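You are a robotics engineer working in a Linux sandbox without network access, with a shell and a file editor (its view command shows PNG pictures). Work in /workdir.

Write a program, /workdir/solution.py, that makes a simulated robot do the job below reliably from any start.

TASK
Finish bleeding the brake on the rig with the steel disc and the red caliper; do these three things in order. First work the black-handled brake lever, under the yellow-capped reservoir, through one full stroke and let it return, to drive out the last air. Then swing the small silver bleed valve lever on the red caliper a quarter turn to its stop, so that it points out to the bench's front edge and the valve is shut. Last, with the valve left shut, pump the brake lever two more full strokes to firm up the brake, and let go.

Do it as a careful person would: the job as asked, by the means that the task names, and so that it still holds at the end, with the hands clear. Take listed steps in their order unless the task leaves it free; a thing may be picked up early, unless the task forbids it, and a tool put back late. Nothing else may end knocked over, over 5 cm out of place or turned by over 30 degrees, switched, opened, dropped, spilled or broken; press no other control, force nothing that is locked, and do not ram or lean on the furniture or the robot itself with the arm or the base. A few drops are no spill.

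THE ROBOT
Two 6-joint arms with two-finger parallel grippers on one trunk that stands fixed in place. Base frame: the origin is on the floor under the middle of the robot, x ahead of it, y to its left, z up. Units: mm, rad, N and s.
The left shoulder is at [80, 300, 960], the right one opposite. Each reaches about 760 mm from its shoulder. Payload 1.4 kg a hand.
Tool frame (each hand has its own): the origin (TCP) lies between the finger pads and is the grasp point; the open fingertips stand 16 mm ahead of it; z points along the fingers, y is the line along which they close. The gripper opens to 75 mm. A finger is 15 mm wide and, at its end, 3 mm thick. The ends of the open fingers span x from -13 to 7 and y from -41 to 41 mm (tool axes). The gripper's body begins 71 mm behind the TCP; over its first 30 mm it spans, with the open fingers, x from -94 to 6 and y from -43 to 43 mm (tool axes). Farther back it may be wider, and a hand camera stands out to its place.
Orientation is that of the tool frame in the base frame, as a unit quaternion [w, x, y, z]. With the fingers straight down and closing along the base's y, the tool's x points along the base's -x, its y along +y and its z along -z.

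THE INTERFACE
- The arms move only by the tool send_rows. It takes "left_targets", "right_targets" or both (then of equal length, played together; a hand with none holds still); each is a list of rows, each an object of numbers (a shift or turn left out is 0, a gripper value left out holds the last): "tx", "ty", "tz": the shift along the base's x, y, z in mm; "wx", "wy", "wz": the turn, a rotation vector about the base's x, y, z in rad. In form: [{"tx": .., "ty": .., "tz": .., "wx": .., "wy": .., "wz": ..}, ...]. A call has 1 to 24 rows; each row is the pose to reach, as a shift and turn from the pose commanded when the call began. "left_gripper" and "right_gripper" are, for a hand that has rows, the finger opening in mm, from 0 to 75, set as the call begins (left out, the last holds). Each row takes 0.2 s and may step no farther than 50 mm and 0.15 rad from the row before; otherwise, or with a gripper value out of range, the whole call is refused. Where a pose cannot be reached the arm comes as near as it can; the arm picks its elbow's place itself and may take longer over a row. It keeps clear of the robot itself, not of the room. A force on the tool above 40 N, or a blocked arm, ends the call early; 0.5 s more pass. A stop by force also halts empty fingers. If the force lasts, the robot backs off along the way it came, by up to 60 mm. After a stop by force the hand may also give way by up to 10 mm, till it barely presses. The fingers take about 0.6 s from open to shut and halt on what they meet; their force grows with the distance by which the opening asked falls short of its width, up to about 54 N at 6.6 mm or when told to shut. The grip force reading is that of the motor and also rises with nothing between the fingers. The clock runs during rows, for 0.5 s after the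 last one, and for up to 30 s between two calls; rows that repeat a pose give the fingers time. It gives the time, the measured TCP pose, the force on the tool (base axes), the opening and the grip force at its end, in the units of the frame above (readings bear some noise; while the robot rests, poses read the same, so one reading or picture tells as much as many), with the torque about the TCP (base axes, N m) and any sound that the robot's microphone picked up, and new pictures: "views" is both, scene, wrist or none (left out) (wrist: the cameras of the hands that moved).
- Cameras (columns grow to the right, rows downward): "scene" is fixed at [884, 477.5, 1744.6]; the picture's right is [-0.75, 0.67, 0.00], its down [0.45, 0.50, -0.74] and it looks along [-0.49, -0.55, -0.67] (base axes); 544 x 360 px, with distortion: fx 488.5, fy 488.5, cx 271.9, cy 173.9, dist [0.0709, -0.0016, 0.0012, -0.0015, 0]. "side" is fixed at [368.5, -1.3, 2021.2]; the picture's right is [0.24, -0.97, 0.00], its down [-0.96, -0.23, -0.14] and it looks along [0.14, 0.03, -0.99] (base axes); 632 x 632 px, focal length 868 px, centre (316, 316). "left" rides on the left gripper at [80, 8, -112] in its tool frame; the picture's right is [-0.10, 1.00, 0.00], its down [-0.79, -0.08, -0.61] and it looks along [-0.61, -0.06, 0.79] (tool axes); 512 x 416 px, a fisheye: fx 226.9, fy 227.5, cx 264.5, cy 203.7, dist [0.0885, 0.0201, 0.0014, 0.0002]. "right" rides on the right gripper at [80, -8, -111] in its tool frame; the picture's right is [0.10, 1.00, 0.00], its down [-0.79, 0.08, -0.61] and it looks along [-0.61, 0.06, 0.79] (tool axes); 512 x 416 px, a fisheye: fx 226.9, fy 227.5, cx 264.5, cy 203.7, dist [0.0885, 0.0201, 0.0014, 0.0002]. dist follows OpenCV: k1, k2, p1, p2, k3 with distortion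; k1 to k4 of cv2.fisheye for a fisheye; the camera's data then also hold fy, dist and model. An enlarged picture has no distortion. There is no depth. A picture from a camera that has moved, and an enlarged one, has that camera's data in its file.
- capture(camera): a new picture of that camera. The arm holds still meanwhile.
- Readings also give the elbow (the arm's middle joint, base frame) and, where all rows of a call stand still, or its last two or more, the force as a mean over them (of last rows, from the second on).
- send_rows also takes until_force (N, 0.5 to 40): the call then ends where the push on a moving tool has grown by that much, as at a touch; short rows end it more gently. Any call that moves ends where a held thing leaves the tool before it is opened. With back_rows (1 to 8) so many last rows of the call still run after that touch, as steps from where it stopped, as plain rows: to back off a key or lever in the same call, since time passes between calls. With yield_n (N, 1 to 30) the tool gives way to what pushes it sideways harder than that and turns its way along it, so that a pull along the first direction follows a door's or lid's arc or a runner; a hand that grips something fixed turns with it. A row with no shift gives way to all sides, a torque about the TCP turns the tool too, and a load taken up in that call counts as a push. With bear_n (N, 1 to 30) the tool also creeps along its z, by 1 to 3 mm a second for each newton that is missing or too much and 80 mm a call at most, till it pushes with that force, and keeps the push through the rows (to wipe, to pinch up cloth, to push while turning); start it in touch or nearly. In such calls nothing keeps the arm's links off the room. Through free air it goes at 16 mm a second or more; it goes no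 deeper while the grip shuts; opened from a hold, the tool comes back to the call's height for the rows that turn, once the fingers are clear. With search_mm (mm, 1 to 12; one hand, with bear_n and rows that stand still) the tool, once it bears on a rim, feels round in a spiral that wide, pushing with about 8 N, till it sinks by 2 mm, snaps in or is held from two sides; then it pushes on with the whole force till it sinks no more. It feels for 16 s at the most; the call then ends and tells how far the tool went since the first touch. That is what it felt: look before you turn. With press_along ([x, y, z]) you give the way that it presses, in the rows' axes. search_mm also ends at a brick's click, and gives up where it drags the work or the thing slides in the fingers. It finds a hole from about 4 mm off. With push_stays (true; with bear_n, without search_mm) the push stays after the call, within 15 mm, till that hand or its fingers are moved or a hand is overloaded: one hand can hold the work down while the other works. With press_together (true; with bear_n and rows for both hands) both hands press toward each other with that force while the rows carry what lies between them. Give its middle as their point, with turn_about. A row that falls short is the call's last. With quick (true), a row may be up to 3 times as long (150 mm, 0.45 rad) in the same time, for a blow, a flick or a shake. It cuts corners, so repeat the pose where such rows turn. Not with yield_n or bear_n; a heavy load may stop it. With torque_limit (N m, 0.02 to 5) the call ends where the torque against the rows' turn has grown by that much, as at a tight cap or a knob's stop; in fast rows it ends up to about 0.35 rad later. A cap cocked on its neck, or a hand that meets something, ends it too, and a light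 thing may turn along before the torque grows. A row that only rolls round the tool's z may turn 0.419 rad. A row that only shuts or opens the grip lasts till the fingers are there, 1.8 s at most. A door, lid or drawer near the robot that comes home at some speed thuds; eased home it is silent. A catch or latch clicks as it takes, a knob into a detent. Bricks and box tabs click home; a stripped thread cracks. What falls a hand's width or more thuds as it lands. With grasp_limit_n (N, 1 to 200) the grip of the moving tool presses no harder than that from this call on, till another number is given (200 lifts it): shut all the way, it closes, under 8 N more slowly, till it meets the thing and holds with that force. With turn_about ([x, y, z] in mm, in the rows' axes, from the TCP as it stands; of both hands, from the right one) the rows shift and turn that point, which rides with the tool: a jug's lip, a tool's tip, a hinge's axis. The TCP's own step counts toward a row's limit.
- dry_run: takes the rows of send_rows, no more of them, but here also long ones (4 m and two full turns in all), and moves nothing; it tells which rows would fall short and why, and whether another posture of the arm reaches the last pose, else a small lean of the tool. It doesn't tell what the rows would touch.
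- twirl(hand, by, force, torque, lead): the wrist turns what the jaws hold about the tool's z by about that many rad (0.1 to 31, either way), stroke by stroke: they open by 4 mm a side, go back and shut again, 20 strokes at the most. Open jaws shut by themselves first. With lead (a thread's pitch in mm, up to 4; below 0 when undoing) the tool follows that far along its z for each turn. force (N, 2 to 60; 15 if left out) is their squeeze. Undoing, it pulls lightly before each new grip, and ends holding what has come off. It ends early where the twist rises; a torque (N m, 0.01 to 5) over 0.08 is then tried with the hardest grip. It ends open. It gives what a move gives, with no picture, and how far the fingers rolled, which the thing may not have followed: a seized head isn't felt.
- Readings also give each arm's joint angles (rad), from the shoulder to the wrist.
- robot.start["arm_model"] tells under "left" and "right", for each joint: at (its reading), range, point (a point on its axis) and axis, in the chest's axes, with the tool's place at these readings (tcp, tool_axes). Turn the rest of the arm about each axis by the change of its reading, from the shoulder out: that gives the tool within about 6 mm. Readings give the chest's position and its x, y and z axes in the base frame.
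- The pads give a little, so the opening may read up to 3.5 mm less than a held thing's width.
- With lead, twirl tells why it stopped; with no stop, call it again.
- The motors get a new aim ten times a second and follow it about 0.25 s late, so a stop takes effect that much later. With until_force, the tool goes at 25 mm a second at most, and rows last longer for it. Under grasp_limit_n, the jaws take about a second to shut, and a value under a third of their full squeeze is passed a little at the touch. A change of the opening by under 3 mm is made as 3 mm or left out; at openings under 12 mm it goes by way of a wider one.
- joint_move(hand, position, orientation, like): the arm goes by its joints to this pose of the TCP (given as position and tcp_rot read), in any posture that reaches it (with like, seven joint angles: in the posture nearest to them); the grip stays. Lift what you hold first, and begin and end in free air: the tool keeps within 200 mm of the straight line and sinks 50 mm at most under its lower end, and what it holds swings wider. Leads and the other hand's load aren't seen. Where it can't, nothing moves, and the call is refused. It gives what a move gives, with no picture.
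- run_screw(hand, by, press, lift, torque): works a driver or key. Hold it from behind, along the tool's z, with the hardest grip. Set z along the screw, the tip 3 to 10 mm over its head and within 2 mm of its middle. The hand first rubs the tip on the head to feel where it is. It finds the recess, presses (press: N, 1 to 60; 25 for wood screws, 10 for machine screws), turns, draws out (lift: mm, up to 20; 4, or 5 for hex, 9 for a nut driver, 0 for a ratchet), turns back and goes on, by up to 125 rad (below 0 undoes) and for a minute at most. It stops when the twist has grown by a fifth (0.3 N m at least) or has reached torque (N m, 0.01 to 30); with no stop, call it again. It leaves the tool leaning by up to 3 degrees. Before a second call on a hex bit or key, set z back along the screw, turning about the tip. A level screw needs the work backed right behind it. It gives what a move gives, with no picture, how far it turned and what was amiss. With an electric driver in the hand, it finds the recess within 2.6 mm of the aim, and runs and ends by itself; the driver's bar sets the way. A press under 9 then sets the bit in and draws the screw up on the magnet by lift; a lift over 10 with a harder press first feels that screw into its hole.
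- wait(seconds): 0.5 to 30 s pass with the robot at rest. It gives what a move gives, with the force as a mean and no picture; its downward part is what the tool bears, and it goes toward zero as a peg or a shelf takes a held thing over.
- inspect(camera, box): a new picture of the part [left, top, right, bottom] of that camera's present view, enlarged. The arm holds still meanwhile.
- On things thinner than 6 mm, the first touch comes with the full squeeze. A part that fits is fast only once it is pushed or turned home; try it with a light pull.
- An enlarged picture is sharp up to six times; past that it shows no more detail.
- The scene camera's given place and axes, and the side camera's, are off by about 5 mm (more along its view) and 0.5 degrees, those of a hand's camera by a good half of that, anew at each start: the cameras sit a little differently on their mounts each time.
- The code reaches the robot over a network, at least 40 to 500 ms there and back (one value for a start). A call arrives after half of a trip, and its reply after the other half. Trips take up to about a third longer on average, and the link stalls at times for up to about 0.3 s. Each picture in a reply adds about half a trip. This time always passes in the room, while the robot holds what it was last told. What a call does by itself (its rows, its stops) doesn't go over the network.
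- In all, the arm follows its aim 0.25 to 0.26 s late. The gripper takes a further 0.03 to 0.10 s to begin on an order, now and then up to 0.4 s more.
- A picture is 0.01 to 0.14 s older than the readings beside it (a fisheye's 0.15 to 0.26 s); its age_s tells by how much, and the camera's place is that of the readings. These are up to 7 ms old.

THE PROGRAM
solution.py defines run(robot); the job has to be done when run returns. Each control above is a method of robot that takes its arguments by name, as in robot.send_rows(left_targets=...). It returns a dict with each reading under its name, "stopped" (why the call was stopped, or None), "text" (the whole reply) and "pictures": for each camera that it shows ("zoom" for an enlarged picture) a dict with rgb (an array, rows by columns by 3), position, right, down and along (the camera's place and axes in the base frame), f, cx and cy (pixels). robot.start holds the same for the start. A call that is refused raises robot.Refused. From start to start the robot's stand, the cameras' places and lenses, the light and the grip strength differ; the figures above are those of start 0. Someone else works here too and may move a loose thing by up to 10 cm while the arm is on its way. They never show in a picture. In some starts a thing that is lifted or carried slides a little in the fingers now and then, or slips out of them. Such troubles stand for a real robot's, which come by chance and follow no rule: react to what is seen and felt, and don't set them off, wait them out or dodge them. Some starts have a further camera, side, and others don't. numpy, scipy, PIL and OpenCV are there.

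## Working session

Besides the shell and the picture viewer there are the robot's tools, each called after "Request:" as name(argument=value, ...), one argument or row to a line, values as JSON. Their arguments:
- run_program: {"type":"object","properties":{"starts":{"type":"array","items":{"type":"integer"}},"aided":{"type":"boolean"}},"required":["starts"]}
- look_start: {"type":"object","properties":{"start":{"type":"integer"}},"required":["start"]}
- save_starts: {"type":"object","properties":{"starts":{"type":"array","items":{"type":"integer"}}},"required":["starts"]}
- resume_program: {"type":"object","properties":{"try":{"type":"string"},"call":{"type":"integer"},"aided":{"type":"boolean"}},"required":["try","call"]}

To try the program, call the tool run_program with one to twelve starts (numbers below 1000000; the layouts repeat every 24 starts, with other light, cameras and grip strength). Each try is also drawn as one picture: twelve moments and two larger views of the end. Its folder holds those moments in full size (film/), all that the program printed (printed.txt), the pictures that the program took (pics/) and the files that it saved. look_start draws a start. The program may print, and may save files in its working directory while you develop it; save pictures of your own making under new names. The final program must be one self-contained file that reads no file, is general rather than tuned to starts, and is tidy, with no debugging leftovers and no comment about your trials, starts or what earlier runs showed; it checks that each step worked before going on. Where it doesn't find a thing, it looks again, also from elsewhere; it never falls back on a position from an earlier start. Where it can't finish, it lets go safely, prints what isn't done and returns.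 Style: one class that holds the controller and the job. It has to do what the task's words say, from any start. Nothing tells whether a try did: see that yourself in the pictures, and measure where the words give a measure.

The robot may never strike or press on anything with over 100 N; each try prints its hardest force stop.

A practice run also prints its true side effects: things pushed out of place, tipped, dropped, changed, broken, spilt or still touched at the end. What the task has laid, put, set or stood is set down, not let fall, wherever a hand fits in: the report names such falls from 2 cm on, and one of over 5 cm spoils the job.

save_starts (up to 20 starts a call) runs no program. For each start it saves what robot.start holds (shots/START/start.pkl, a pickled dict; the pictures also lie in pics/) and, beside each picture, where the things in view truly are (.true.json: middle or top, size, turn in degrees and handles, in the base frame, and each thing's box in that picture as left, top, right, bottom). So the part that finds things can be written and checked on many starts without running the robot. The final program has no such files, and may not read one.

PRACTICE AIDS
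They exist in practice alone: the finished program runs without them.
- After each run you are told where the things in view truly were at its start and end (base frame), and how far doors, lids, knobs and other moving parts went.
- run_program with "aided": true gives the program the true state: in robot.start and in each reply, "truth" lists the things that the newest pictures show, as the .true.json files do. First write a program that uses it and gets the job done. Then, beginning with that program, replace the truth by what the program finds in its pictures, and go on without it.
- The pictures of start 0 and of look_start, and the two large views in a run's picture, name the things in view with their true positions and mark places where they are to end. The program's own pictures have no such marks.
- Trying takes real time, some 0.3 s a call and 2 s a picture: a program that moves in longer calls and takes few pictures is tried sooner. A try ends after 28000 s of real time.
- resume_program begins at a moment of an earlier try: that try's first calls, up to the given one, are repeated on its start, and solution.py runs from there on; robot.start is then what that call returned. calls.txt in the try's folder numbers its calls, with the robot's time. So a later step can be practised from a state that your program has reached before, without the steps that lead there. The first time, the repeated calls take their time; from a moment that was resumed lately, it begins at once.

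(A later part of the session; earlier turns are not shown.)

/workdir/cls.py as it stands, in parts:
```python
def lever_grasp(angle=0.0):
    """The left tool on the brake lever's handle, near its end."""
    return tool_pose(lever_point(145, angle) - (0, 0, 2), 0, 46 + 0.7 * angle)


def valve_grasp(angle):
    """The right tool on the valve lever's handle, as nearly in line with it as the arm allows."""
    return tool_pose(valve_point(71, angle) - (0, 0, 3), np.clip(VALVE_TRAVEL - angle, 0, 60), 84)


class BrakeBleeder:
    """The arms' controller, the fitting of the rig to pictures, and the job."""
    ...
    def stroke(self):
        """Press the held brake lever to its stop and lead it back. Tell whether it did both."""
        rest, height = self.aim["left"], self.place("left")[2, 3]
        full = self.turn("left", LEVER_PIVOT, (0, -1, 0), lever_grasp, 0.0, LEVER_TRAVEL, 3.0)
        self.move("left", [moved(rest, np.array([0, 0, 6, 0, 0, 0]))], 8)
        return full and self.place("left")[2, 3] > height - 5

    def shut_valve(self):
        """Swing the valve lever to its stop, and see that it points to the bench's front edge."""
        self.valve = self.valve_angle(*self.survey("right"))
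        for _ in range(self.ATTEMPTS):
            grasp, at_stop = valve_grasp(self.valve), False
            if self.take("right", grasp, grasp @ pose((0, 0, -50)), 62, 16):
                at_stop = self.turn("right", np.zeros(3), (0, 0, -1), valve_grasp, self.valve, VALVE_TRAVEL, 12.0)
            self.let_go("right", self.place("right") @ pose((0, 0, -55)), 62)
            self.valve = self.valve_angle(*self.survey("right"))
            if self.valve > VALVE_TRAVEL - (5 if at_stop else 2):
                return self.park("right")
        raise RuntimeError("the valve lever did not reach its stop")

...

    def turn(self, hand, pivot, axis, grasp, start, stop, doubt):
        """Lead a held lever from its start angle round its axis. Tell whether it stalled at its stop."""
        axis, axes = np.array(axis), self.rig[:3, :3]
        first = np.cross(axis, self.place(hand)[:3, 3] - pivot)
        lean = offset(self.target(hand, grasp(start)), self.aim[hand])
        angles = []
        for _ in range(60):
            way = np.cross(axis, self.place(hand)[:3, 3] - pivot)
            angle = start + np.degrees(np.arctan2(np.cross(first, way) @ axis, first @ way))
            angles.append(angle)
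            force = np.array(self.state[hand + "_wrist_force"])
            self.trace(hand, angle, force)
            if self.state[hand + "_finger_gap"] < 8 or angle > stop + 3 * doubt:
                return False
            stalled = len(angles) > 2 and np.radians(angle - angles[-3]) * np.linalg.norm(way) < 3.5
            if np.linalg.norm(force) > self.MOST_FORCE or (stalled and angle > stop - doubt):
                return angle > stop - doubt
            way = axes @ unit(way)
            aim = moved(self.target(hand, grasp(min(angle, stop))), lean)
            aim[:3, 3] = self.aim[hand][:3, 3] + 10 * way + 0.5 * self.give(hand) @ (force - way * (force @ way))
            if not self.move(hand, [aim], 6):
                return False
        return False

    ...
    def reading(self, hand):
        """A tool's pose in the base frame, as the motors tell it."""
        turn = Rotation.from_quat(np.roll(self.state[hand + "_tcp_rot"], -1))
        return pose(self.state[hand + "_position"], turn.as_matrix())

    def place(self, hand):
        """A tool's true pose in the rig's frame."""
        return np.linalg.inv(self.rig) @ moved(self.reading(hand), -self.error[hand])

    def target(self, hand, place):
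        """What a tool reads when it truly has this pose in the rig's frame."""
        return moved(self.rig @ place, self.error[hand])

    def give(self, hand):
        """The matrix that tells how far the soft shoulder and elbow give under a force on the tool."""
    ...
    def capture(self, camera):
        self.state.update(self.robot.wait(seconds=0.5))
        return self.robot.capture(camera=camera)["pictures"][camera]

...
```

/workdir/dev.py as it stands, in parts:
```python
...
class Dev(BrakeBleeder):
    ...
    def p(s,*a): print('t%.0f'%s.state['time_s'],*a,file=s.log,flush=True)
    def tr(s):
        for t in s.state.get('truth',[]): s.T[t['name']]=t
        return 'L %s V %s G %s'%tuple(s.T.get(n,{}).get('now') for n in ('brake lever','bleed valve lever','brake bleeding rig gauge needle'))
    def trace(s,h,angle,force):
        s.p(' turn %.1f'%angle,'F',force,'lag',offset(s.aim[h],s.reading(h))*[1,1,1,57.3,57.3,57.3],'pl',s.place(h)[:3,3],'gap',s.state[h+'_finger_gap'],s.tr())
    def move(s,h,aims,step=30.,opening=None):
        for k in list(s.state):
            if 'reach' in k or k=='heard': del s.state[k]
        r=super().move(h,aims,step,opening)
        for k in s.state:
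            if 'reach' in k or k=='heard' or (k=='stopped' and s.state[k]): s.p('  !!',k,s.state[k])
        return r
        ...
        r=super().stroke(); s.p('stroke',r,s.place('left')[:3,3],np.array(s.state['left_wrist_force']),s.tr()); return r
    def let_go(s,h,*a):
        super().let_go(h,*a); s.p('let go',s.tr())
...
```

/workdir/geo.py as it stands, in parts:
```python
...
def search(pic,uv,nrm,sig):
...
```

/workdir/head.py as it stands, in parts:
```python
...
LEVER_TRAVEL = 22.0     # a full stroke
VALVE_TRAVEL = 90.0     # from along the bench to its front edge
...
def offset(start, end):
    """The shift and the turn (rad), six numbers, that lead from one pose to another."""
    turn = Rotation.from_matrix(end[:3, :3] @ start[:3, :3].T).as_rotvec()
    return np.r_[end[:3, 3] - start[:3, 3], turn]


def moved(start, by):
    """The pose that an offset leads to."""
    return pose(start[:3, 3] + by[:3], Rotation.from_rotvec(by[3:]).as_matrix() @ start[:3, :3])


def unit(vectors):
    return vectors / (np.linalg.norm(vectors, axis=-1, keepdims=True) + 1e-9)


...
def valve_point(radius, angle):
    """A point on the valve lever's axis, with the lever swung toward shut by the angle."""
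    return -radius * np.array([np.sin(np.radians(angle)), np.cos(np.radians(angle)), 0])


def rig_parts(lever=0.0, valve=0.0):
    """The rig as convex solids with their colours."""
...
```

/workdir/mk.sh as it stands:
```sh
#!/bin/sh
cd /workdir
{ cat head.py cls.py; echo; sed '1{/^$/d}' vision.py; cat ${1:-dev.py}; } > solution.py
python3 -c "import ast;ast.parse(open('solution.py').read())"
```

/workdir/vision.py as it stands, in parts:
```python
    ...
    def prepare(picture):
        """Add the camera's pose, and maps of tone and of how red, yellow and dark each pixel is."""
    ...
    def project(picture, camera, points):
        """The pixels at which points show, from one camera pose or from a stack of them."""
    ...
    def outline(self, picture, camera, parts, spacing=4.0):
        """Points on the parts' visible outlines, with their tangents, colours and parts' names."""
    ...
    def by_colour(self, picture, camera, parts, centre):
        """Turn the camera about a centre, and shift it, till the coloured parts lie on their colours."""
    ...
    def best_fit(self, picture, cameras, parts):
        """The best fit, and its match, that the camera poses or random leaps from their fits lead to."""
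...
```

View /workdir/runs/007_start16/film.png

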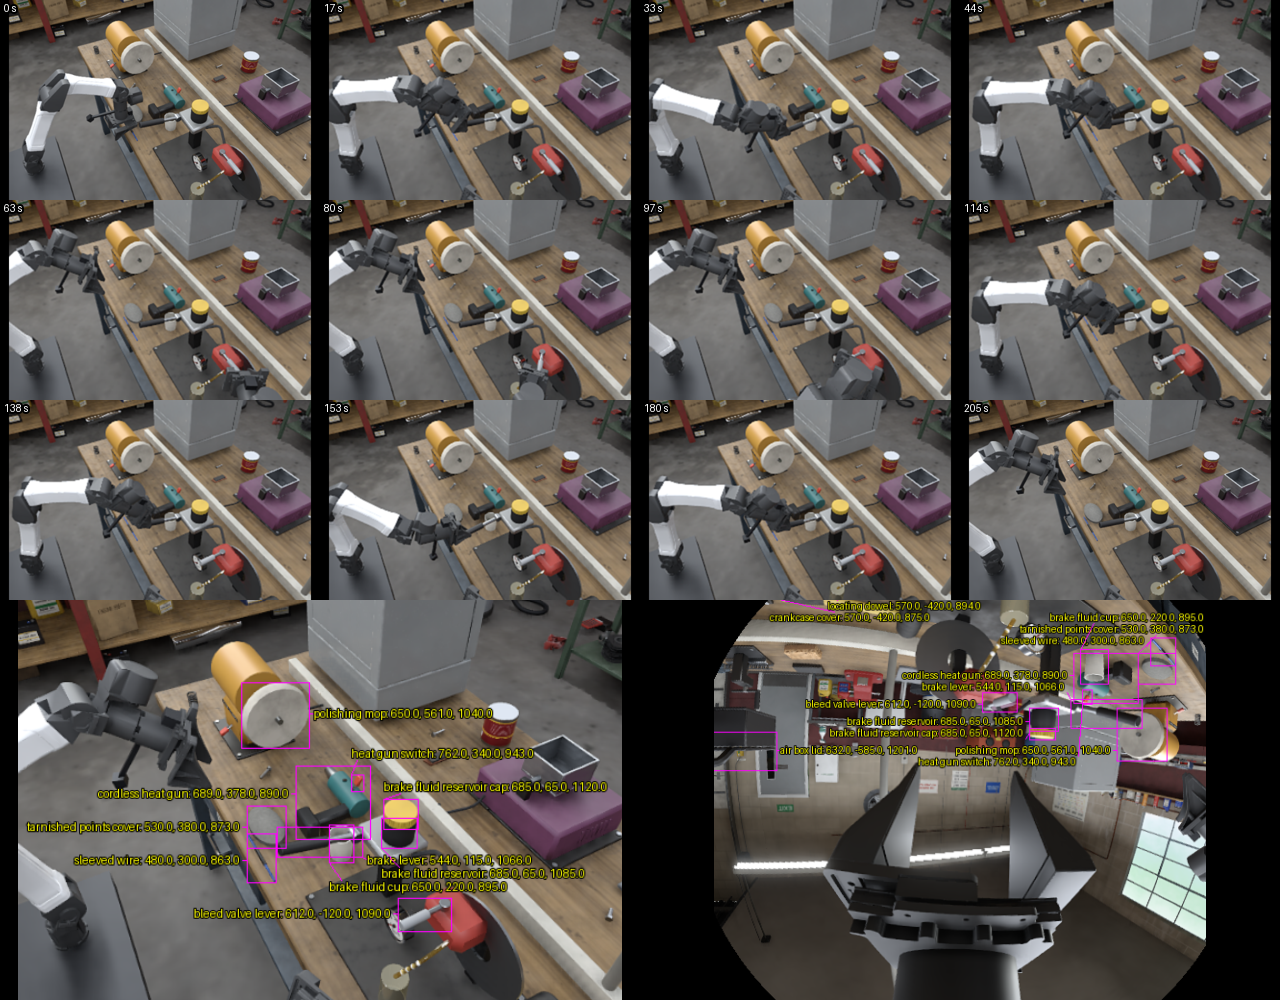

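```bash
cd /workdir && python3 - <<'EOF'
s=open('cls.py').read()
i=s.index('    def turn(self'); j=s.index('    def trace(')
s=s[:i]+'''    def turn(self, hand, pivot, axis, grasp, start, near, past):
        """Lead a held lever round its axis till it stalls beyond one angle or passes the other.

        The soft arm pushes by aiming ahead of where it is, and it gives way to sideways forces.
        """
        first = np.cross(axis, self.place(hand)[:3, 3] - pivot)
        lean = offset(self.target(hand, grasp(start)), self.aim[hand])
        angles = []
        for _ in range(60):
            way = np.cross(axis, self.place(hand)[:3, 3] - pivot)
            angle = start + np.degrees(np.arctan2(np.cross(first, way) @ axis, first @ way))
            angles.append(angle)
            force = np.array(self.state[hand + "_wrist_force"])
            self.trace(hand, angle, force)
            if self.state[hand + "_finger_gap"] < 8:
                return False
            stalled = len(angles) > 2 and np.radians(angle - angles[-3]) * np.linalg.norm(way) < 2.5
            if angle > past or (stalled and angle > near) or np.linalg.norm(force) > self.MOST_FORCE:
                return angle > near
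            way, step = self.rig[:3, :3] @ unit(way), 10 if angle < near else 6
            aim = moved(self.target(hand, grasp(angle)), lean)
            aim[:3, 3] = self.aim[hand][:3, 3] + step * way + 0.5 * self.give(hand) @ (force - way * (force @ way))
            if not self.move(hand, [aim], 6 if angle < near else 2):
                return False
        return False

'''+s[j:]
s=s.replace("0.0, LEVER_TRAVEL, 3.0)","0.0, LEVER_TRAVEL - 3, LEVER_TRAVEL + 0.7)")
s=s.replace("self.valve, VALVE_TRAVEL, 12.0)","self.valve, VALVE_TRAVEL - 12, VALVE_TRAVEL + 15)")
s=s.replace("46 + 0.7 * angle","46 + 0.55 * angle").replace("valve_point(71, angle) - (0, 0, 3)","valve_point(68, angle) - (0, 0, 2)")
open('cls.py','w').write(s)
s=open('dev.py').read()
s=s.replace("    def let_go(","""    def turn(s,h,*a):
        r=super().turn(h,*a); s.p('turned',h,r,s.tr())
        s.D.append((h+'_end',s.robot.capture(camera=h)['pictures'][h],s.place(h),s.T.get('brake lever',{}).get('now'),s.T.get('bleed valve lever',{}).get('now'),s.reading(h),s.state[h+'_finger_gap'])); return r
    def let_go(""")
open('dev.py','w').write(s)
EOF
./mk.sh
cat > summ.py <<'EOF'
import sys,glob,re
for d in sorted(glob.glob('runs/%s_*'%sys.argv[1])):
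    L=open(d+'/log.txt').read().split('\n'); print('==',d,open(d+'/printed.txt').read().strip()[-200:])
    seg=[]; looks=[]
    for l in L:
        if ' turn ' in l: seg.append(l)
        elif 'turned' in l:
            def f(l):
                a=float(l.split('turn')[1].split()[0]); F=[float(x) for x in re.search(r'F \[(.*?)\]',l).group(1).split()]
                t=l.split(' L ')[1].split(); t=t[0] if 'left' in H else t[2]
                return a,sum(x*x for x in F)**.5,t,F
            H=l; S=[f(x) for x in seg]
            print('  ',l.split(' L ')[0],'n',len(S),'Fmax %.0f'%max(s[1] for s in S),'Fmid',S[len(S)//2][3],' '.join('%.1f/%s(%.0f)'%(s[0],s[2],s[1]) for s in S[-5:]),'gap',seg[-1].split('gap')[1].split()[0]); seg=[]
        elif ' look ' in l: looks.append(l.split()[2][0]+l.split()[3])
        elif '!!' in l and 'thud' in l: looks.append('thud')
        elif '!!' in l or 'valve' in l or 'False' in l or 'take right' in l: print('  ',l[:170])
    print('  ',' '.join(looks),L[-2].split()[0])
EOF
```

```text
(no output)
```

Request:
run_program(
  starts=[0,1,2,3,4,5],
  aided=true,
)

```text
start 0: the program ran to its end; ended at 164 s after 121 calls; force stops 0; side effects: none; picture: runs/008_start0/film.png
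truly, at the start (base frame, mm): brake lever middle [544.0, 165.0, 1066.0], turned to -0.0 degrees (shut 0.0, open 22.0); bleed valve lever middle [650.0, -108.0, 1090.0], turned to 90.0 degrees (shut 0.0, open 90.0); sleeved wire middle [480.0, 350.0, 863.0], turned 90.0 degrees; tarnished points cover middle [530.0, 430.0, 873.0], turned 90.0 degrees; locating dowel middle [570.0, -370.0, 894.0], slid to 0.0 (shut 0.0, open 10.0); crankcase cover middle [570.0, -370.0, 875.0], turned 90.0 degrees; brake fluid cup middle [650.0, 270.0, 895.0], turned 90.0 degrees; cordless heat gun middle [689.0, 428.0, 890.0], turned 90.0 degrees; rubber mallet middle [750.0, -360.0, 889.0], turned 90.0 degrees; brake bleeding rig gauge needle middle [627.0, 27.0, 913.0], turned to -0.0 degrees (shut 0.0, open 270.0); bolt middle [606.0, 611.0, 866.0], turned -147.0 degrees; heat gun switch middle [762.0, 390.0, 943.0], turned to -0.0 degrees (shut 0.0, open 56.0); drill drawer middle [600.0, 600.0, 724.0], slid to 0.0 (shut 0.0, open 340.0); brake fluid reservoir middle [685.0, 115.0, 1085.0], slid to -0.0 (shut 0.0, open 0.0); brake fluid reservoir cap middle [685.0, 115.0, 1120.0], turned 90.0 degrees; polishing mop middle [650.0, 611.0, 1040.0], turned to 0.0 degrees (shut 0.0, open 360.0)
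truly, at the end (base frame, mm): brake lever middle [544.0, 165.0, 1066.0], turned to -0.0 degrees (shut 0.0, open 22.0); bleed valve lever middle [612.0, -70.0, 1090.0], turned to -0.0 degrees (shut 0.0, open 90.0); brake fluid reservoir cap middle [685.0, 115.0, 1120.0], turned 90.0 degrees; sleeved wire middle [480.0, 350.0, 863.0], turned 90.0 degrees; air box lid middle [632.0, -535.0, 1201.0], turned to -0.0 degrees (shut 0.0, open 100.0); brake fluid reservoir middle [685.0, 115.0, 1085.0], slid to -0.0 (shut 0.0, open 0.0); locating dowel middle [570.0, -370.0, 894.0], slid to 0.0 (shut 0.0, open 10.0); crankcase cover middle [570.0, -370.0, 875.0], turned 90.0 degrees; tarnished points cover middle [530.0, 430.0, 873.0], turned 90.0 degrees; brake fluid cup middle [650.0, 270.0, 895.0], turned 90.0 degrees; engine throttle middle [611.0, -630.0, 1168.0], turned to -0.0 degrees (shut 0.0, open 56.0)
truly, parts that move: brake lever turns from 0 (shut) to 22 (open) degrees: -0 at the start, -0 to 22 on the way, -0 at the end; bleed valve lever turns from 0 (shut) to 90 (open) degrees: 90 at the start, -0 to 90 on the way, -0 at the end; locating dowel slides from 0 (shut) to 10 (open) mm: 0 at the start, 0 to 0 on the way, 0 at the end; brake bleeding rig gauge needle turns from 0 (shut) to 270 (open) degrees: -0 at the start, -0 to 93 on the way, 0.5 at the end; heat gun switch turns from 0 (shut) to 56 (open) degrees: -0 at the start, -0 to -0 on the way, -0 at the end; drill drawer slides from 0 (shut) to 340 (open) mm: 0 at the start, 0 to 0 on the way, 0 at the end; brake fluid reservoir slides from 0 (shut) to 0 (open) mm: -0 at the start, -0 to -0 on the way, -0 at the end; polishing mop turns from 0 (shut) to 360 (open) degrees: 0 at the start, 0 to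 0 on the way, 0 at the end
The brake is bled and its valve is shut.

start 1: the program ran to its end; ended at 171 s after 131 calls; force stops 0; side effects: none; picture: runs/008_start1/film.png
truly, at the start (base frame, mm): brake lever middle [544.0, 65.0, 1066.0], turned to -0.0 degrees (shut 0.0, open 22.0); bleed valve lever middle [650.0, -208.0, 1090.0], turned to 90.0 degrees (shut 0.0, open 90.0); sleeved wire middle [480.0, 250.0, 863.0], turned 90.0 degrees; tarnished points cover middle [530.0, 330.0, 873.0], turned 90.0 degrees; locating dowel middle [570.0, -470.0, 894.0], slid to 0.0 (shut 0.0, open 10.0); crankcase cover middle [570.0, -470.0, 875.0], turned 90.0 degrees; brake fluid cup middle [650.0, 170.0, 895.0], turned 90.0 degrees; bolt middle [606.0, 511.0, 866.0], turned -147.0 degrees; cordless heat gun middle [689.0, 328.0, 890.0], turned 90.0 degrees; brake bleeding rig gauge needle middle [627.0, -73.0, 913.0], turned to -0.0 degrees (shut 0.0, open 270.0); drill drawer middle [600.0, 500.0, 724.0], slid to 0.0 (shut 0.0, open 340.0); rubber mallet middle [750.0, -460.0, 889.0], turned 90.0 degrees; polishing mop middle [650.0, 511.0, 1040.0], turned to 0.0 degrees (shut 0.0, open 360.0); heat gun switch middle [762.0, 290.0, 943.0], turned to -0.0 degrees (shut 0.0, open 56.0); polisher switch middle [567.0, 700.0, 898.0], turned to -0.0 degrees (shut 0.0, open 56.0); brake fluid reservoir middle [685.0, 15.0, 1085.0], slid to -0.0 (shut 0.0, open 0.0)
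truly, at the end (base frame, mm): brake lever middle [544.0, 65.0, 1066.0], turned to -0.0 degrees (shut 0.0, open 22.0); bleed valve lever middle [612.0, -170.0, 1090.0], turned to 0.0 degrees (shut 0.0, open 90.0); sleeved wire middle [480.0, 250.0, 863.0], turned 90.0 degrees; tarnished points cover middle [530.0, 330.0, 873.0], turned 90.0 degrees; polishing mop middle [650.0, 511.0, 1040.0], turned to 0.0 degrees (shut 0.0, open 360.0); locating dowel middle [570.0, -470.0, 894.0], slid to 0.0 (shut 0.0, open 10.0); crankcase cover middle [570.0, -470.0, 875.0], turned 90.0 degrees; brake fluid reservoir cap middle [685.0, 15.0, 1120.0], turned 90.0 degrees; brake bleeding rig gauge needle middle [627.0, -73.0, 913.0], turned to 0.5 degrees (shut 0.0, open 270.0); brake fluid reservoir middle [685.0, 15.0, 1085.0], slid to -0.0 (shut 0.0, open 0.0); brake fluid cup middle [650.0, 170.0, 895.0], turned 90.0 degrees; air box lid middle [632.0, -635.0, 1201.0], turned to -0.0 degrees (shut 0.0, open 100.0)
truly, parts that move: brake lever turns from 0 (shut) to 22 (open) degrees: -0 at the start, -0 to 20.5 on the way, -0 at the end; bleed valve lever turns from 0 (shut) to 90 (open) degrees: 90 at the start, -0 to 90 on the way, 0 at the end; locating dowel slides from 0 (shut) to 10 (open) mm: 0 at the start, 0 to 0 on the way, 0 at the end; brake bleeding rig gauge needle turns from 0 (shut) to 270 (open) degrees: -0 at the start, -0 to 86.3 on the way, 0.5 at the end; drill drawer slides from 0 (shut) to 340 (open) mm: 0 at the start, 0 to 0 on the way, 0 at the end; polishing mop turns from 0 (shut) to 360 (open) degrees: 0 at the start, 0 to 0 on the way, 0 at the end; heat gun switch turns from 0 (shut) to 56 (open) degrees: -0 at the start, -0 to -0 on the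 way, -0 at the end; polisher switch turns from 0 (shut) to 56 (open) degrees: -0 at the start, -0 to -0 on the way, -0 at the end
The brake is bled and its valve is shut.

start 2: the program ran to its end; ended at 167 s after 122 calls; force stops 0; side effects: none; picture: runs/008_start2/film.png
truly, at the start (base frame, mm): brake lever middle [544.0, 115.0, 1066.0], turned to -0.0 degrees (shut 0.0, open 22.0); bleed valve lever middle [650.0, -158.0, 1090.0], turned to 90.0 degrees (shut 0.0, open 90.0); sleeved wire middle [480.0, 300.0, 863.0], turned 90.0 degrees; tarnished points cover middle [530.0, 380.0, 873.0], turned 90.0 degrees; locating dowel middle [570.0, -420.0, 894.0], slid to 0.0 (shut 0.0, open 10.0); crankcase cover middle [570.0, -420.0, 875.0], turned 90.0 degrees; brake fluid cup middle [650.0, 220.0, 895.0], turned 90.0 degrees; cordless heat gun middle [689.0, 378.0, 890.0], turned 90.0 degrees; bolt middle [606.0, 561.0, 866.0], turned -147.0 degrees; rubber mallet middle [750.0, -410.0, 889.0], turned 90.0 degrees; drill drawer middle [600.0, 550.0, 724.0], slid to 0.0 (shut 0.0, open 340.0); brake bleeding rig gauge needle middle [627.0, -23.0, 913.0], turned to -0.0 degrees (shut 0.0, open 270.0); heat gun switch middle [762.0, 340.0, 943.0], turned to -0.0 degrees (shut 0.0, open 56.0); polishing mop middle [650.0, 561.0, 1040.0], turned to 0.0 degrees (shut 0.0, open 360.0); brake fluid reservoir middle [685.0, 65.0, 1085.0], slid to -0.0 (shut 0.0, open 0.0); brake fluid reservoir cap middle [685.0, 65.0, 1120.0], turned 90.0 degrees
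truly, at the end (base frame, mm): brake lever middle [544.0, 115.0, 1066.0], turned to -0.0 degrees (shut 0.0, open 22.0); bleed valve lever middle [612.0, -120.0, 1090.0], turned to -0.0 degrees (shut 0.0, open 90.0); sleeved wire middle [480.0, 300.0, 863.0], turned 90.0 degrees; tarnished points cover middle [530.0, 380.0, 873.0], turned 90.0 degrees; brake fluid reservoir cap middle [685.0, 65.0, 1120.0], turned 90.0 degrees; brake fluid reservoir middle [685.0, 65.0, 1085.0], slid to -0.0 (shut 0.0, open 0.0); locating dowel middle [570.0, -420.0, 894.0], slid to 0.0 (shut 0.0, open 10.0); air box lid middle [632.0, -585.0, 1201.0], turned to -0.0 degrees (shut 0.0, open 100.0); brake fluid cup middle [650.0, 220.0, 895.0], turned 90.0 degrees; crankcase cover middle [570.0, -420.0, 875.0], turned 90.0 degrees; polishing mop middle [650.0, 561.0, 1040.0], turned to 0.0 degrees (shut 0.0, open 360.0); cordless heat gun middle [689.0, 378.0, 890.0], turned 90.0 degrees
truly, parts that move: brake lever turns from 0 (shut) to 22 (open) degrees: -0 at the start, -0 to 22 on the way, -0 at the end; bleed valve lever turns from 0 (shut) to 90 (open) degrees: 90 at the start, -0 to 90 on the way, -0 at the end; locating dowel slides from 0 (shut) to 10 (open) mm: 0 at the start, 0 to 0 on the way, 0 at the end; drill drawer slides from 0 (shut) to 340 (open) mm: 0 at the start, 0 to 0 on the way, 0 at the end; brake bleeding rig gauge needle turns from 0 (shut) to 270 (open) degrees: -0 at the start, -0 to 93.2 on the way, 0.5 at the end; heat gun switch turns from 0 (shut) to 56 (open) degrees: -0 at the start, -0 to -0 on the way, -0 at the end; polishing mop turns from 0 (shut) to 360 (open) degrees: 0 at the start, 0 to 0 on the way, 0 at the end; brake fluid reservoir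 slides from 0 (shut) to 0 (open) mm: -0 at the start, -0 to -0 on the way, -0 at the end
The brake is bled and its valve is shut.

start 3: the program ran to its end; ended at 174 s after 128 calls; force stops 0; side effects: none; picture: runs/008_start3/film.png
truly, at the start (base frame, mm): brake lever middle [544.0, 165.0, 1066.0], turned to -0.0 degrees (shut 0.0, open 22.0); bleed valve lever middle [650.0, -108.0, 1090.0], turned to 90.0 degrees (shut 0.0, open 90.0); sleeved wire middle [480.0, 350.0, 863.0], turned 90.0 degrees; tarnished points cover middle [530.0, 430.0, 873.0], turned 90.0 degrees; crankcase cover middle [570.0, -370.0, 875.0], turned 90.0 degrees; brake fluid cup middle [650.0, 270.0, 895.0], turned 90.0 degrees; cordless heat gun middle [689.0, 428.0, 890.0], turned 90.0 degrees; rubber mallet middle [750.0, -360.0, 889.0], turned 90.0 degrees; brake bleeding rig gauge needle middle [627.0, 27.0, 913.0], turned to -0.0 degrees (shut 0.0, open 270.0); heat gun switch middle [762.0, 390.0, 943.0], turned to -0.0 degrees (shut 0.0, open 56.0); bolt middle [606.0, 611.0, 866.0], turned -147.0 degrees; brake fluid reservoir middle [685.0, 115.0, 1085.0], slid to -0.0 (shut 0.0, open 0.0); drill drawer middle [600.0, 600.0, 724.0], slid to 0.0 (shut 0.0, open 340.0); brake fluid reservoir cap middle [685.0, 115.0, 1120.0], turned 90.0 degrees; polishing mop middle [650.0, 611.0, 1040.0], turned to 0.0 degrees (shut 0.0, open 360.0)
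truly, at the end (base frame, mm): brake lever middle [544.0, 165.0, 1066.0], turned to -0.0 degrees (shut 0.0, open 22.0); bleed valve lever middle [612.0, -70.0, 1090.0], turned to -0.0 degrees (shut 0.0, open 90.0); brake fluid reservoir cap middle [685.0, 115.0, 1120.0], turned 90.0 degrees; sleeved wire middle [480.0, 350.0, 863.0], turned 90.0 degrees; air box lid middle [632.0, -535.0, 1201.0], turned to -0.0 degrees (shut 0.0, open 100.0); brake fluid reservoir middle [685.0, 115.0, 1085.0], slid to -0.0 (shut 0.0, open 0.0); locating dowel middle [570.0, -370.0, 894.0], slid to 0.0 (shut 0.0, open 10.0); tarnished points cover middle [530.0, 430.0, 873.0], turned 90.0 degrees; crankcase cover middle [570.0, -370.0, 875.0], turned 90.0 degrees; brake fluid cup middle [650.0, 270.0, 895.0], turned 90.0 degrees; engine throttle middle [611.0, -630.0, 1168.0], turned to -0.0 degrees (shut 0.0, open 56.0); brake bleeding rig gauge needle middle [627.0, 27.0, 913.0], turned to 0.5 degrees (shut 0.0, open 270.0)
truly, parts that move: brake lever turns from 0 (shut) to 22 (open) degrees: -0 at the start, -0 to 20.7 on the way, -0 at the end; bleed valve lever turns from 0 (shut) to 90 (open) degrees: 90 at the start, -0 to 90 on the way, -0 at the end; brake bleeding rig gauge needle turns from 0 (shut) to 270 (open) degrees: -0 at the start, -0 to 87 on the way, 0.5 at the end; heat gun switch turns from 0 (shut) to 56 (open) degrees: -0 at the start, -0 to -0 on the way, -0 at the end; brake fluid reservoir slides from 0 (shut) to 0 (open) mm: -0 at the start, -0 to -0 on the way, -0 at the end; drill drawer slides from 0 (shut) to 340 (open) mm: 0 at the start, 0 to 0 on the way, 0 at the end; polishing mop turns from 0 (shut) to 360 (open) degrees: 0 at the start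, 0 to 0 on the way, 0 at the end; air box lid turns from 0 (shut) to 100 (open) degrees: -0 at the start, -0 to -0 on the way, -0 at the end
The brake is bled and its valve is shut.

start 4: the program ran to its end; ended at 168 s after 127 calls; force stops 0; side effects: none; picture: runs/008_start4/film.png
truly, at the start (base frame, mm): brake lever middle [544.0, 65.0, 1066.0], turned to -0.0 degrees (shut 0.0, open 22.0); bleed valve lever middle [650.0, -208.0, 1090.0], turned to 90.0 degrees (shut 0.0, open 90.0); sleeved wire middle [480.0, 250.0, 863.0], turned 90.0 degrees; tarnished points cover middle [530.0, 330.0, 873.0], turned 90.0 degrees; locating dowel middle [570.0, -470.0, 894.0], slid to 0.0 (shut 0.0, open 10.0); crankcase cover middle [570.0, -470.0, 875.0], turned 90.0 degrees; brake fluid cup middle [650.0, 170.0, 895.0], turned 90.0 degrees; bolt middle [606.0, 511.0, 866.0], turned -147.0 degrees; cordless heat gun middle [689.0, 328.0, 890.0], turned 90.0 degrees; brake bleeding rig gauge needle middle [627.0, -73.0, 913.0], turned to -0.0 degrees (shut 0.0, open 270.0); drill drawer middle [600.0, 500.0, 724.0], slid to 0.0 (shut 0.0, open 340.0); rubber mallet middle [750.0, -460.0, 889.0], turned 90.0 degrees; polishing mop middle [650.0, 511.0, 1040.0], turned to 0.0 degrees (shut 0.0, open 360.0); heat gun switch middle [762.0, 290.0, 943.0], turned to -0.0 degrees (shut 0.0, open 56.0); polisher switch middle [567.0, 700.0, 898.0], turned to -0.0 degrees (shut 0.0, open 56.0)
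truly, at the end (base frame, mm): brake lever middle [544.0, 65.0, 1066.0], turned to -0.0 degrees (shut 0.0, open 22.0); bleed valve lever middle [612.0, -170.0, 1090.0], turned to 0.0 degrees (shut 0.0, open 90.0); sleeved wire middle [480.0, 250.0, 863.0], turned 90.0 degrees; tarnished points cover middle [530.0, 330.0, 873.0], turned 90.0 degrees; polishing mop middle [650.0, 511.0, 1040.0], turned to 0.0 degrees (shut 0.0, open 360.0); brake fluid reservoir cap middle [685.0, 15.0, 1120.0], turned 90.0 degrees; locating dowel middle [570.0, -470.0, 894.0], slid to 0.0 (shut 0.0, open 10.0); brake fluid reservoir middle [685.0, 15.0, 1085.0], slid to -0.0 (shut 0.0, open 0.0); brake fluid cup middle [650.0, 170.0, 895.0], turned 90.0 degrees; crankcase cover middle [570.0, -470.0, 875.0], turned 90.0 degrees; brake bleeding rig gauge needle middle [627.0, -73.0, 913.0], turned to 0.5 degrees (shut 0.0, open 270.0); air box lid middle [632.0, -635.0, 1201.0], turned to -0.0 degrees (shut 0.0, open 100.0); cordless heat gun middle [689.0, 328.0, 890.0], turned 90.0 degrees
truly, parts that move: brake lever turns from 0 (shut) to 22 (open) degrees: -0 at the start, -0 to 22 on the way, -0 at the end; bleed valve lever turns from 0 (shut) to 90 (open) degrees: 90 at the start, -0 to 90 on the way, 0 at the end; locating dowel slides from 0 (shut) to 10 (open) mm: 0 at the start, 0 to 0 on the way, 0 at the end; brake bleeding rig gauge needle turns from 0 (shut) to 270 (open) degrees: -0 at the start, -0 to 93.2 on the way, 0.5 at the end; drill drawer slides from 0 (shut) to 340 (open) mm: 0 at the start, 0 to 0 on the way, 0 at the end; polishing mop turns from 0 (shut) to 360 (open) degrees: 0 at the start, 0 to 0 on the way, 0 at the end; heat gun switch turns from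 0 (shut) to 56 (open) degrees: -0 at the start, -0 to -0 on the way, -0 at the end; polisher switch turns from 0 (shut) to 56 (open) degrees: -0 at the start, -0 to -0 on the way, -0 at the end
The brake is bled and its valve is shut.

start 5: the program ran to its end; ended at 173 s after 126 calls; force stops 0; side effects: none; picture: runs/008_start5/film.png
truly, at the start (base frame, mm): brake lever middle [544.0, 115.0, 1066.0], turned to -0.0 degrees (shut 0.0, open 22.0); bleed valve lever middle [650.0, -158.0, 1090.0], turned to 90.0 degrees (shut 0.0, open 90.0); sleeved wire middle [480.0, 300.0, 863.0], turned 90.0 degrees; tarnished points cover middle [530.0, 380.0, 873.0], turned 90.0 degrees; locating dowel middle [570.0, -420.0, 894.0], slid to 0.0 (shut 0.0, open 10.0); crankcase cover middle [570.0, -420.0, 875.0], turned 90.0 degrees; brake fluid cup middle [650.0, 220.0, 895.0], turned 90.0 degrees; cordless heat gun middle [689.0, 378.0, 890.0], turned 90.0 degrees; bolt middle [606.0, 561.0, 866.0], turned -147.0 degrees; rubber mallet middle [750.0, -410.0, 889.0], turned 90.0 degrees; drill drawer middle [600.0, 550.0, 724.0], slid to 0.0 (shut 0.0, open 340.0); brake bleeding rig gauge needle middle [627.0, -23.0, 913.0], turned to -0.0 degrees (shut 0.0, open 270.0); heat gun switch middle [762.0, 340.0, 943.0], turned to -0.0 degrees (shut 0.0, open 56.0); polishing mop middle [650.0, 561.0, 1040.0], turned to 0.0 degrees (shut 0.0, open 360.0); brake fluid reservoir middle [685.0, 65.0, 1085.0], slid to -0.0 (shut 0.0, open 0.0); brake fluid reservoir cap middle [685.0, 65.0, 1120.0], turned 90.0 degrees
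truly, at the end (base frame, mm): brake lever middle [544.0, 115.0, 1066.0], turned to -0.0 degrees (shut 0.0, open 22.0); bleed valve lever middle [612.0, -120.0, 1090.0], turned to -0.0 degrees (shut 0.0, open 90.0); sleeved wire middle [480.0, 300.0, 863.0], turned 90.0 degrees; tarnished points cover middle [530.0, 380.0, 873.0], turned 90.0 degrees; brake fluid reservoir cap middle [685.0, 65.0, 1120.0], turned 90.0 degrees; locating dowel middle [570.0, -420.0, 894.0], slid to 0.0 (shut 0.0, open 10.0); brake fluid reservoir middle [685.0, 65.0, 1085.0], slid to -0.0 (shut 0.0, open 0.0); crankcase cover middle [570.0, -420.0, 875.0], turned 90.0 degrees; air box lid middle [632.0, -585.0, 1201.0], turned to -0.0 degrees (shut 0.0, open 100.0); brake fluid cup middle [650.0, 220.0, 895.0], turned 90.0 degrees; polishing mop middle [650.0, 561.0, 1040.0], turned to 0.0 degrees (shut 0.0, open 360.0); cordless heat gun middle [689.0, 378.0, 890.0], turned 90.0 degrees; brake bleeding rig gauge needle middle [627.0, -23.0, 913.0], turned to 0.5 degrees (shut 0.0, open 270.0)
truly, parts that move: brake lever turns from 0 (shut) to 22 (open) degrees: -0 at the start, -0 to 22 on the way, -0 at the end; bleed valve lever turns from 0 (shut) to 90 (open) degrees: 90 at the start, -0 to 90 on the way, -0 at the end; locating dowel slides from 0 (shut) to 10 (open) mm: 0 at the start, 0 to 0 on the way, 0 at the end; drill drawer slides from 0 (shut) to 340 (open) mm: 0 at the start, 0 to 0 on the way, 0 at the end; brake bleeding rig gauge needle turns from 0 (shut) to 270 (open) degrees: -0 at the start, -0 to 93.3 on the way, 0.5 at the end; heat gun switch turns from 0 (shut) to 56 (open) degrees: -0 at the start, -0 to -0 on the way, -0 at the end; polishing mop turns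 from 0 (shut) to 360 (open) degrees: 0 at the start, 0 to 0 on the way, 0 at the end; brake fluid reservoir slides from 0 (shut) to 0 (open) mm: -0 at the start, -0 to -0 on the way, -0 at the end
The brake is bled and its valve is shut.
```

```bash
cd /workdir && python3 summ.py 008
```

```text
== runs/008_start0 The brake is bled and its valve is shut.
   t39 turned left True n 13 Fmax 18 Fmid [-1.0, 0.5, 9.0] 13.5/12.1(12) 15.7/14.1(14) 17.9/16.2(15) 20.8/18.8(18) 23.6/21.3(17) gap 22.1
   t54 valve 0.0 score 0.57 med 0.18 L -0.0 V 90.0 G -0.0
   t70 take right True 26.3 53.9 [ -2.4 -70.3  -0.9] L -0.0 V 85.0 G -0.0
   t92 turned right True n 19 Fmax 22 Fmid [13.3, -6.0, 0.2] 84.0/7.0(17) 88.5/2.5(15) 90.7/-0.0(14) 91.0/-0.0(14) 91.5/-0.0(15) gap 16.9
   t100 valve 90.0 score 0.56 med 0.16 L -0.0 V -0.0 G -0.0
   t132 turned left True n 13 Fmax 19 Fmid [-1.9, 0.6, 9.1] 12.5/11.1(13) 14.4/12.7(14) 16.5/14.6(17) 19.9/17.6(19) 23.0/20.2(19) gap 22.1
   t152 turned left True n 14 Fmax 19 Fmid [-0.7, -0.8, 11.2] 15.0/13.5(13) 17.1/15.3(15) 19.5/17.5(17) 22.4/20.1(18) 25.6/22.0(19) gap 22.1
   l0.78 l0.82 l0.79 thud r0.85 r0.72 r0.59 r0.79 l0.78 l0.82 l0.82 thud t161
== runs/008_start1 The brake is bled and its valve is shut.
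   t38 turned left True n 15 Fmax 22 Fmid [0.2, -0.4, 12.6] 15.0/13.0(16) 16.7/14.4(18) 18.8/16.3(18) 21.7/18.7(21) 25.1/20.5(22) gap 22.2
   t52 valve 1.5 score 0.60 med 0.16 L -0.0 V 90.0 G -0.0
   t70 take right True 16.0 58.1 [-24.7 -65.1  -2.8] L -0.0 V 70.8 G -0.0
   t95 turned right True n 23 Fmax 26 Fmid [13.7, -10.5, -0.7] 71.7/5.8(24) 74.6/2.2(20) 77.0/-0.0(20) 77.6/-0.0(20) 78.3/-0.0(26) gap 16.2
   t103 valve 90.0 score 0.48 med 0.16 L -0.0 V 0.0 G -0.0
   t137 turned left True n 15 Fmax 21 Fmid [-1.1, 2.2, 11.7] 15.3/13.2(15) 17.3/15.0(18) 19.5/17.0(19) 21.5/18.7(21) 24.5/20.1(21) gap 22.2
   t159 turned left True n 16 Fmax 21 Fmid [-1.3, 1.7, 12.0] 15.6/13.2(15) 17.6/15.0(18) 19.8/16.9(20) 22.3/19.0(20) 25.3/20.5(21) gap 22.1
   l0.79 l0.84 l0.82 r0.81 r0.66 r0.58 r0.76 l0.77 l0.81 l0.82 t168
== runs/008_start2 The brake is bled and its valve is shut.
   t40 turned left True n 14 Fmax 22 Fmid [-3.6, 1.3, 9.7] 14.3/14.4(14) 16.4/16.5(15) 18.6/18.9(17) 21.5/22.0(21) 23.2/22.0(22) gap 22.2
   t55 valve 1.5 score 0.55 med 0.16 L -0.0 V 90.0 G -0.0
   t71 take right True 29.2 46.5 [ -2.8 -66.9  -2. ] L -0.0 V 88.8 G -0.0
   t95 turned right True n 19 Fmax 19 Fmid [14.7, -6.1, 0.2] 85.3/6.6(15) 89.1/2.1(15) 91.2/-0.0(14) 91.5/-0.0(17) 91.8/-0.0(17) gap 17.8
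   t103 valve 90.0 score 0.51 med 0.15 L -0.0 V -0.0 G -0.0
   t136 turned left True n 14 Fmax 23 Fmid [-4.5, 1.8, 11.2] 14.6/14.8(15) 16.9/17.1(18) 19.2/19.7(19) 21.6/22.0(20) 23.4/22.0(23) gap 22.2
   t155 turned left True n 14 Fmax 22 Fmid [-0.5, 0.0, 10.6] 14.0/14.4(14) 16.0/16.4(16) 17.8/18.3(18) 20.6/21.0(21) 23.2/22.0(22) gap 22.2
   l0.83 l0.85 l0.80 thud r0.79 r0.68 r0.60 r0.75 l0.81 l0.87 l0.82 thud thud t164
== runs/008_start3 The brake is bled and its valve is shut.
   t40 turned left True n 15 Fmax 26 Fmid [-2.5, 0.9, 11.6] 12.7/11.5(17) 15.8/13.4(18) 18.6/15.6(19) 21.4/18.3(23) 23.7/20.5(26) gap 22.0
   t55 valve 0.0 score 0.55 med 0.17 L -0.0 V 90.0 G -0.0
   t71 take right True 24.5 57.4 [-11.9 -69.2  -2.4] L -0.0 V 82.4 G -0.0
   t97 turned right True n 22 Fmax 22 Fmid [13.9, -10.7, -0.2] 74.8/7.7(18) 78.2/4.0(18) 80.5/1.4(18) 81.9/-0.0(17) 82.2/-0.0(20) gap 16.0
   t106 valve 90.0 score 0.53 med 0.16 L -0.0 V -0.0 G -0.0
   t141 turned left True n 15 Fmax 24 Fmid [-3.1, 1.6, 11.4] 13.0/11.9(16) 14.8/13.5(17) 17.8/15.3(19) 20.4/17.5(20) 22.8/19.7(24) gap 22.0
   t162 turned left True n 15 Fmax 24 Fmid [-0.7, 1.2, 11.5] 14.1/12.9(15) 15.5/14.3(19) 18.7/16.0(20) 21.5/18.6(22) 23.8/20.7(24) gap 22.0
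   l0.80 l0.85 l0.81 r0.84 r0.71 r0.61 r0.77 l0.83 l0.85 l0.84 t171
== runs/008_start4 The brake is bled and its valve is shut.
   t41 turned left True n 15 Fmax 21 Fmid [0.5, 1.2, 11.7] 14.9/14.1(15) 16.8/16.1(17) 19.2/18.4(20) 21.5/20.8(20) 22.9/22.0(21) gap 22.0
   t56 valve 1.5 score 0.45 med 0.14 L -0.0 V 90.0 G -0.0
   t74 take right True 25.2 50.4 [ -9.6 -66.9  -1.8] L -0.0 V 83.3 G -0.0
   t96 turned right True n 19 Fmax 16 Fmid [12.2, -7.0, 0.8] 79.5/8.4(16) 84.6/2.7(14) 87.3/-0.0(13) 87.7/-0.0(15) 88.0/-0.0(15) gap 16.8
   t104 valve 87.0 score 0.43 med 0.13 L -0.0 V 0.0 G -0.0
   t137 turned left True n 14 Fmax 22 Fmid [-1.9, 1.4, 12.0] 14.5/14.1(14) 16.7/16.1(16) 18.7/18.2(19) 20.9/20.3(21) 22.8/22.0(22) gap 22.3
   t156 turned left True n 15 Fmax 22 Fmid [2.4, -0.6, 11.3] 14.7/14.2(15) 16.6/16.1(17) 18.8/18.1(19) 21.5/20.9(20) 23.2/22.0(22) gap 22.3
   l0.85 l0.85 l0.84 thud r0.77 r0.61 r0.54 r0.70 l0.82 l0.85 l0.84 thud thud t165
== runs/008_start5 The brake is bled and its valve is shut.
   t41 turned left True n 14 Fmax 23 Fmid [-2.8, 2.1, 11.7] 15.5/15.2(14) 17.6/17.5(16) 20.2/19.9(18) 22.3/22.0(19) 23.9/22.0(23) gap 22.1
   t55 valve 0.0 score 0.52 med 0.16 L -0.0 V 90.0 G -0.0
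   t74 take right True 28.7 51.6 [ -3.7 -68.1  -4.9] L -0.0 V 87.4 G -0.0
   t97 turned right True n 18 Fmax 22 Fmid [19.3, -8.1, -0.5] 85.2/9.7(19) 90.7/4.0(16) 94.0/0.2(13) 93.9/0.1(11) 94.9/-0.0(13) gap 16.2
   t105 valve 90.0 score 0.49 med 0.16 L -0.0 V -0.0 G -0.0
   t142 turned left True n 14 Fmax 23 Fmid [-3.1, 0.8, 11.3] 15.8/15.4(15) 18.1/17.6(16) 20.9/20.4(19) 22.4/22.0(20) 24.4/22.0(23) gap 22.1
   t161 turned left True n 14 Fmax 20 Fmid [-1.2, 0.5, 9.9] 14.8/14.4(13) 16.7/16.3(14) 18.8/18.2(16) 21.8/21.5(18) 23.6/22.0(20) gap 22.1
   l0.84 l0.83 l0.83 thud r0.81 r0.66 r0.65 r0.75 l0.83 l0.86 l0.82 thud t170
```

```bash
cd /workdir && cat > lt.py <<'EOF'
import pickle,glob,sys,time
src=open('/workdir/head.py').read()+open('/workdir/cls.py').read()+open('/workdir/vision.py').read()
exec(src)
np.set_printoptions(precision=1,suppress=True,linewidth=220)
v=BrakeBleeder.__new__(BrakeBleeder); v.random=np.random.default_rng(0)
def draw(p,c,parts,S=2):
    im=cv2.resize(p['rgb'],None,fx=S,fy=S,interpolation=cv2.INTER_CUBIC)
    o=v.outline(p,c,parts)
    for u,w in v.project(p,c,o[0]): cv2.circle(im,(int((u+.5)*S),int((w+.5)*S)),1,(0,255,0),-1)
    return im
EOF
python3 - <<'EOF'
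exec(open('/workdir/lt.py').read())
ims=[]
for s in (1,2):
    D=pickle.load(open(f'runs/008_start{s}/looks.pkl','rb'))
    for tag in ('left_end','right_end'):
        _,p,place,L,V,rd,gap=[d for d in D if d[0]==tag][0]
        p=v.prepare(p); parts=rig_parts(L,90-V); g=place@np.linalg.inv(rd)@p['pose']
        c,q=v.best_fit(p,[g]+v.by_colour(p,g,parts,place[:3,3])[:3],parts)
        T=c@np.linalg.inv(g)@place
        print(s,tag,q,L,V,place[:3,3],T[:3,3])
        ims.append(draw(p,c,parts)[:560,130:930])
cv2.imwrite('m.jpg',np.vstack([np.hstack(ims[:2]),np.hstack(ims[2:])])[...,::-1])
EOF
```

```text
1 left_end 0.6824457593688363 20.5 90.0 [-167.4  228.1  -67.9] [-174.2  233.4  -59.3]
1 right_end 0.6270783847980997 -0.0 -0.0 [-69.7   9.3   1.8] [-68.4   0.9  -3.9]
2 left_end 0.7270916334661355 22.0 90.0 [-176.6  234.5  -65.9] [-173.4  235.2  -63.6]
2 right_end 0.6550868486352357 -0.0 -0.0 [-79.7   3.7  -0.4] [-69.7   1.1  -2.6]
```

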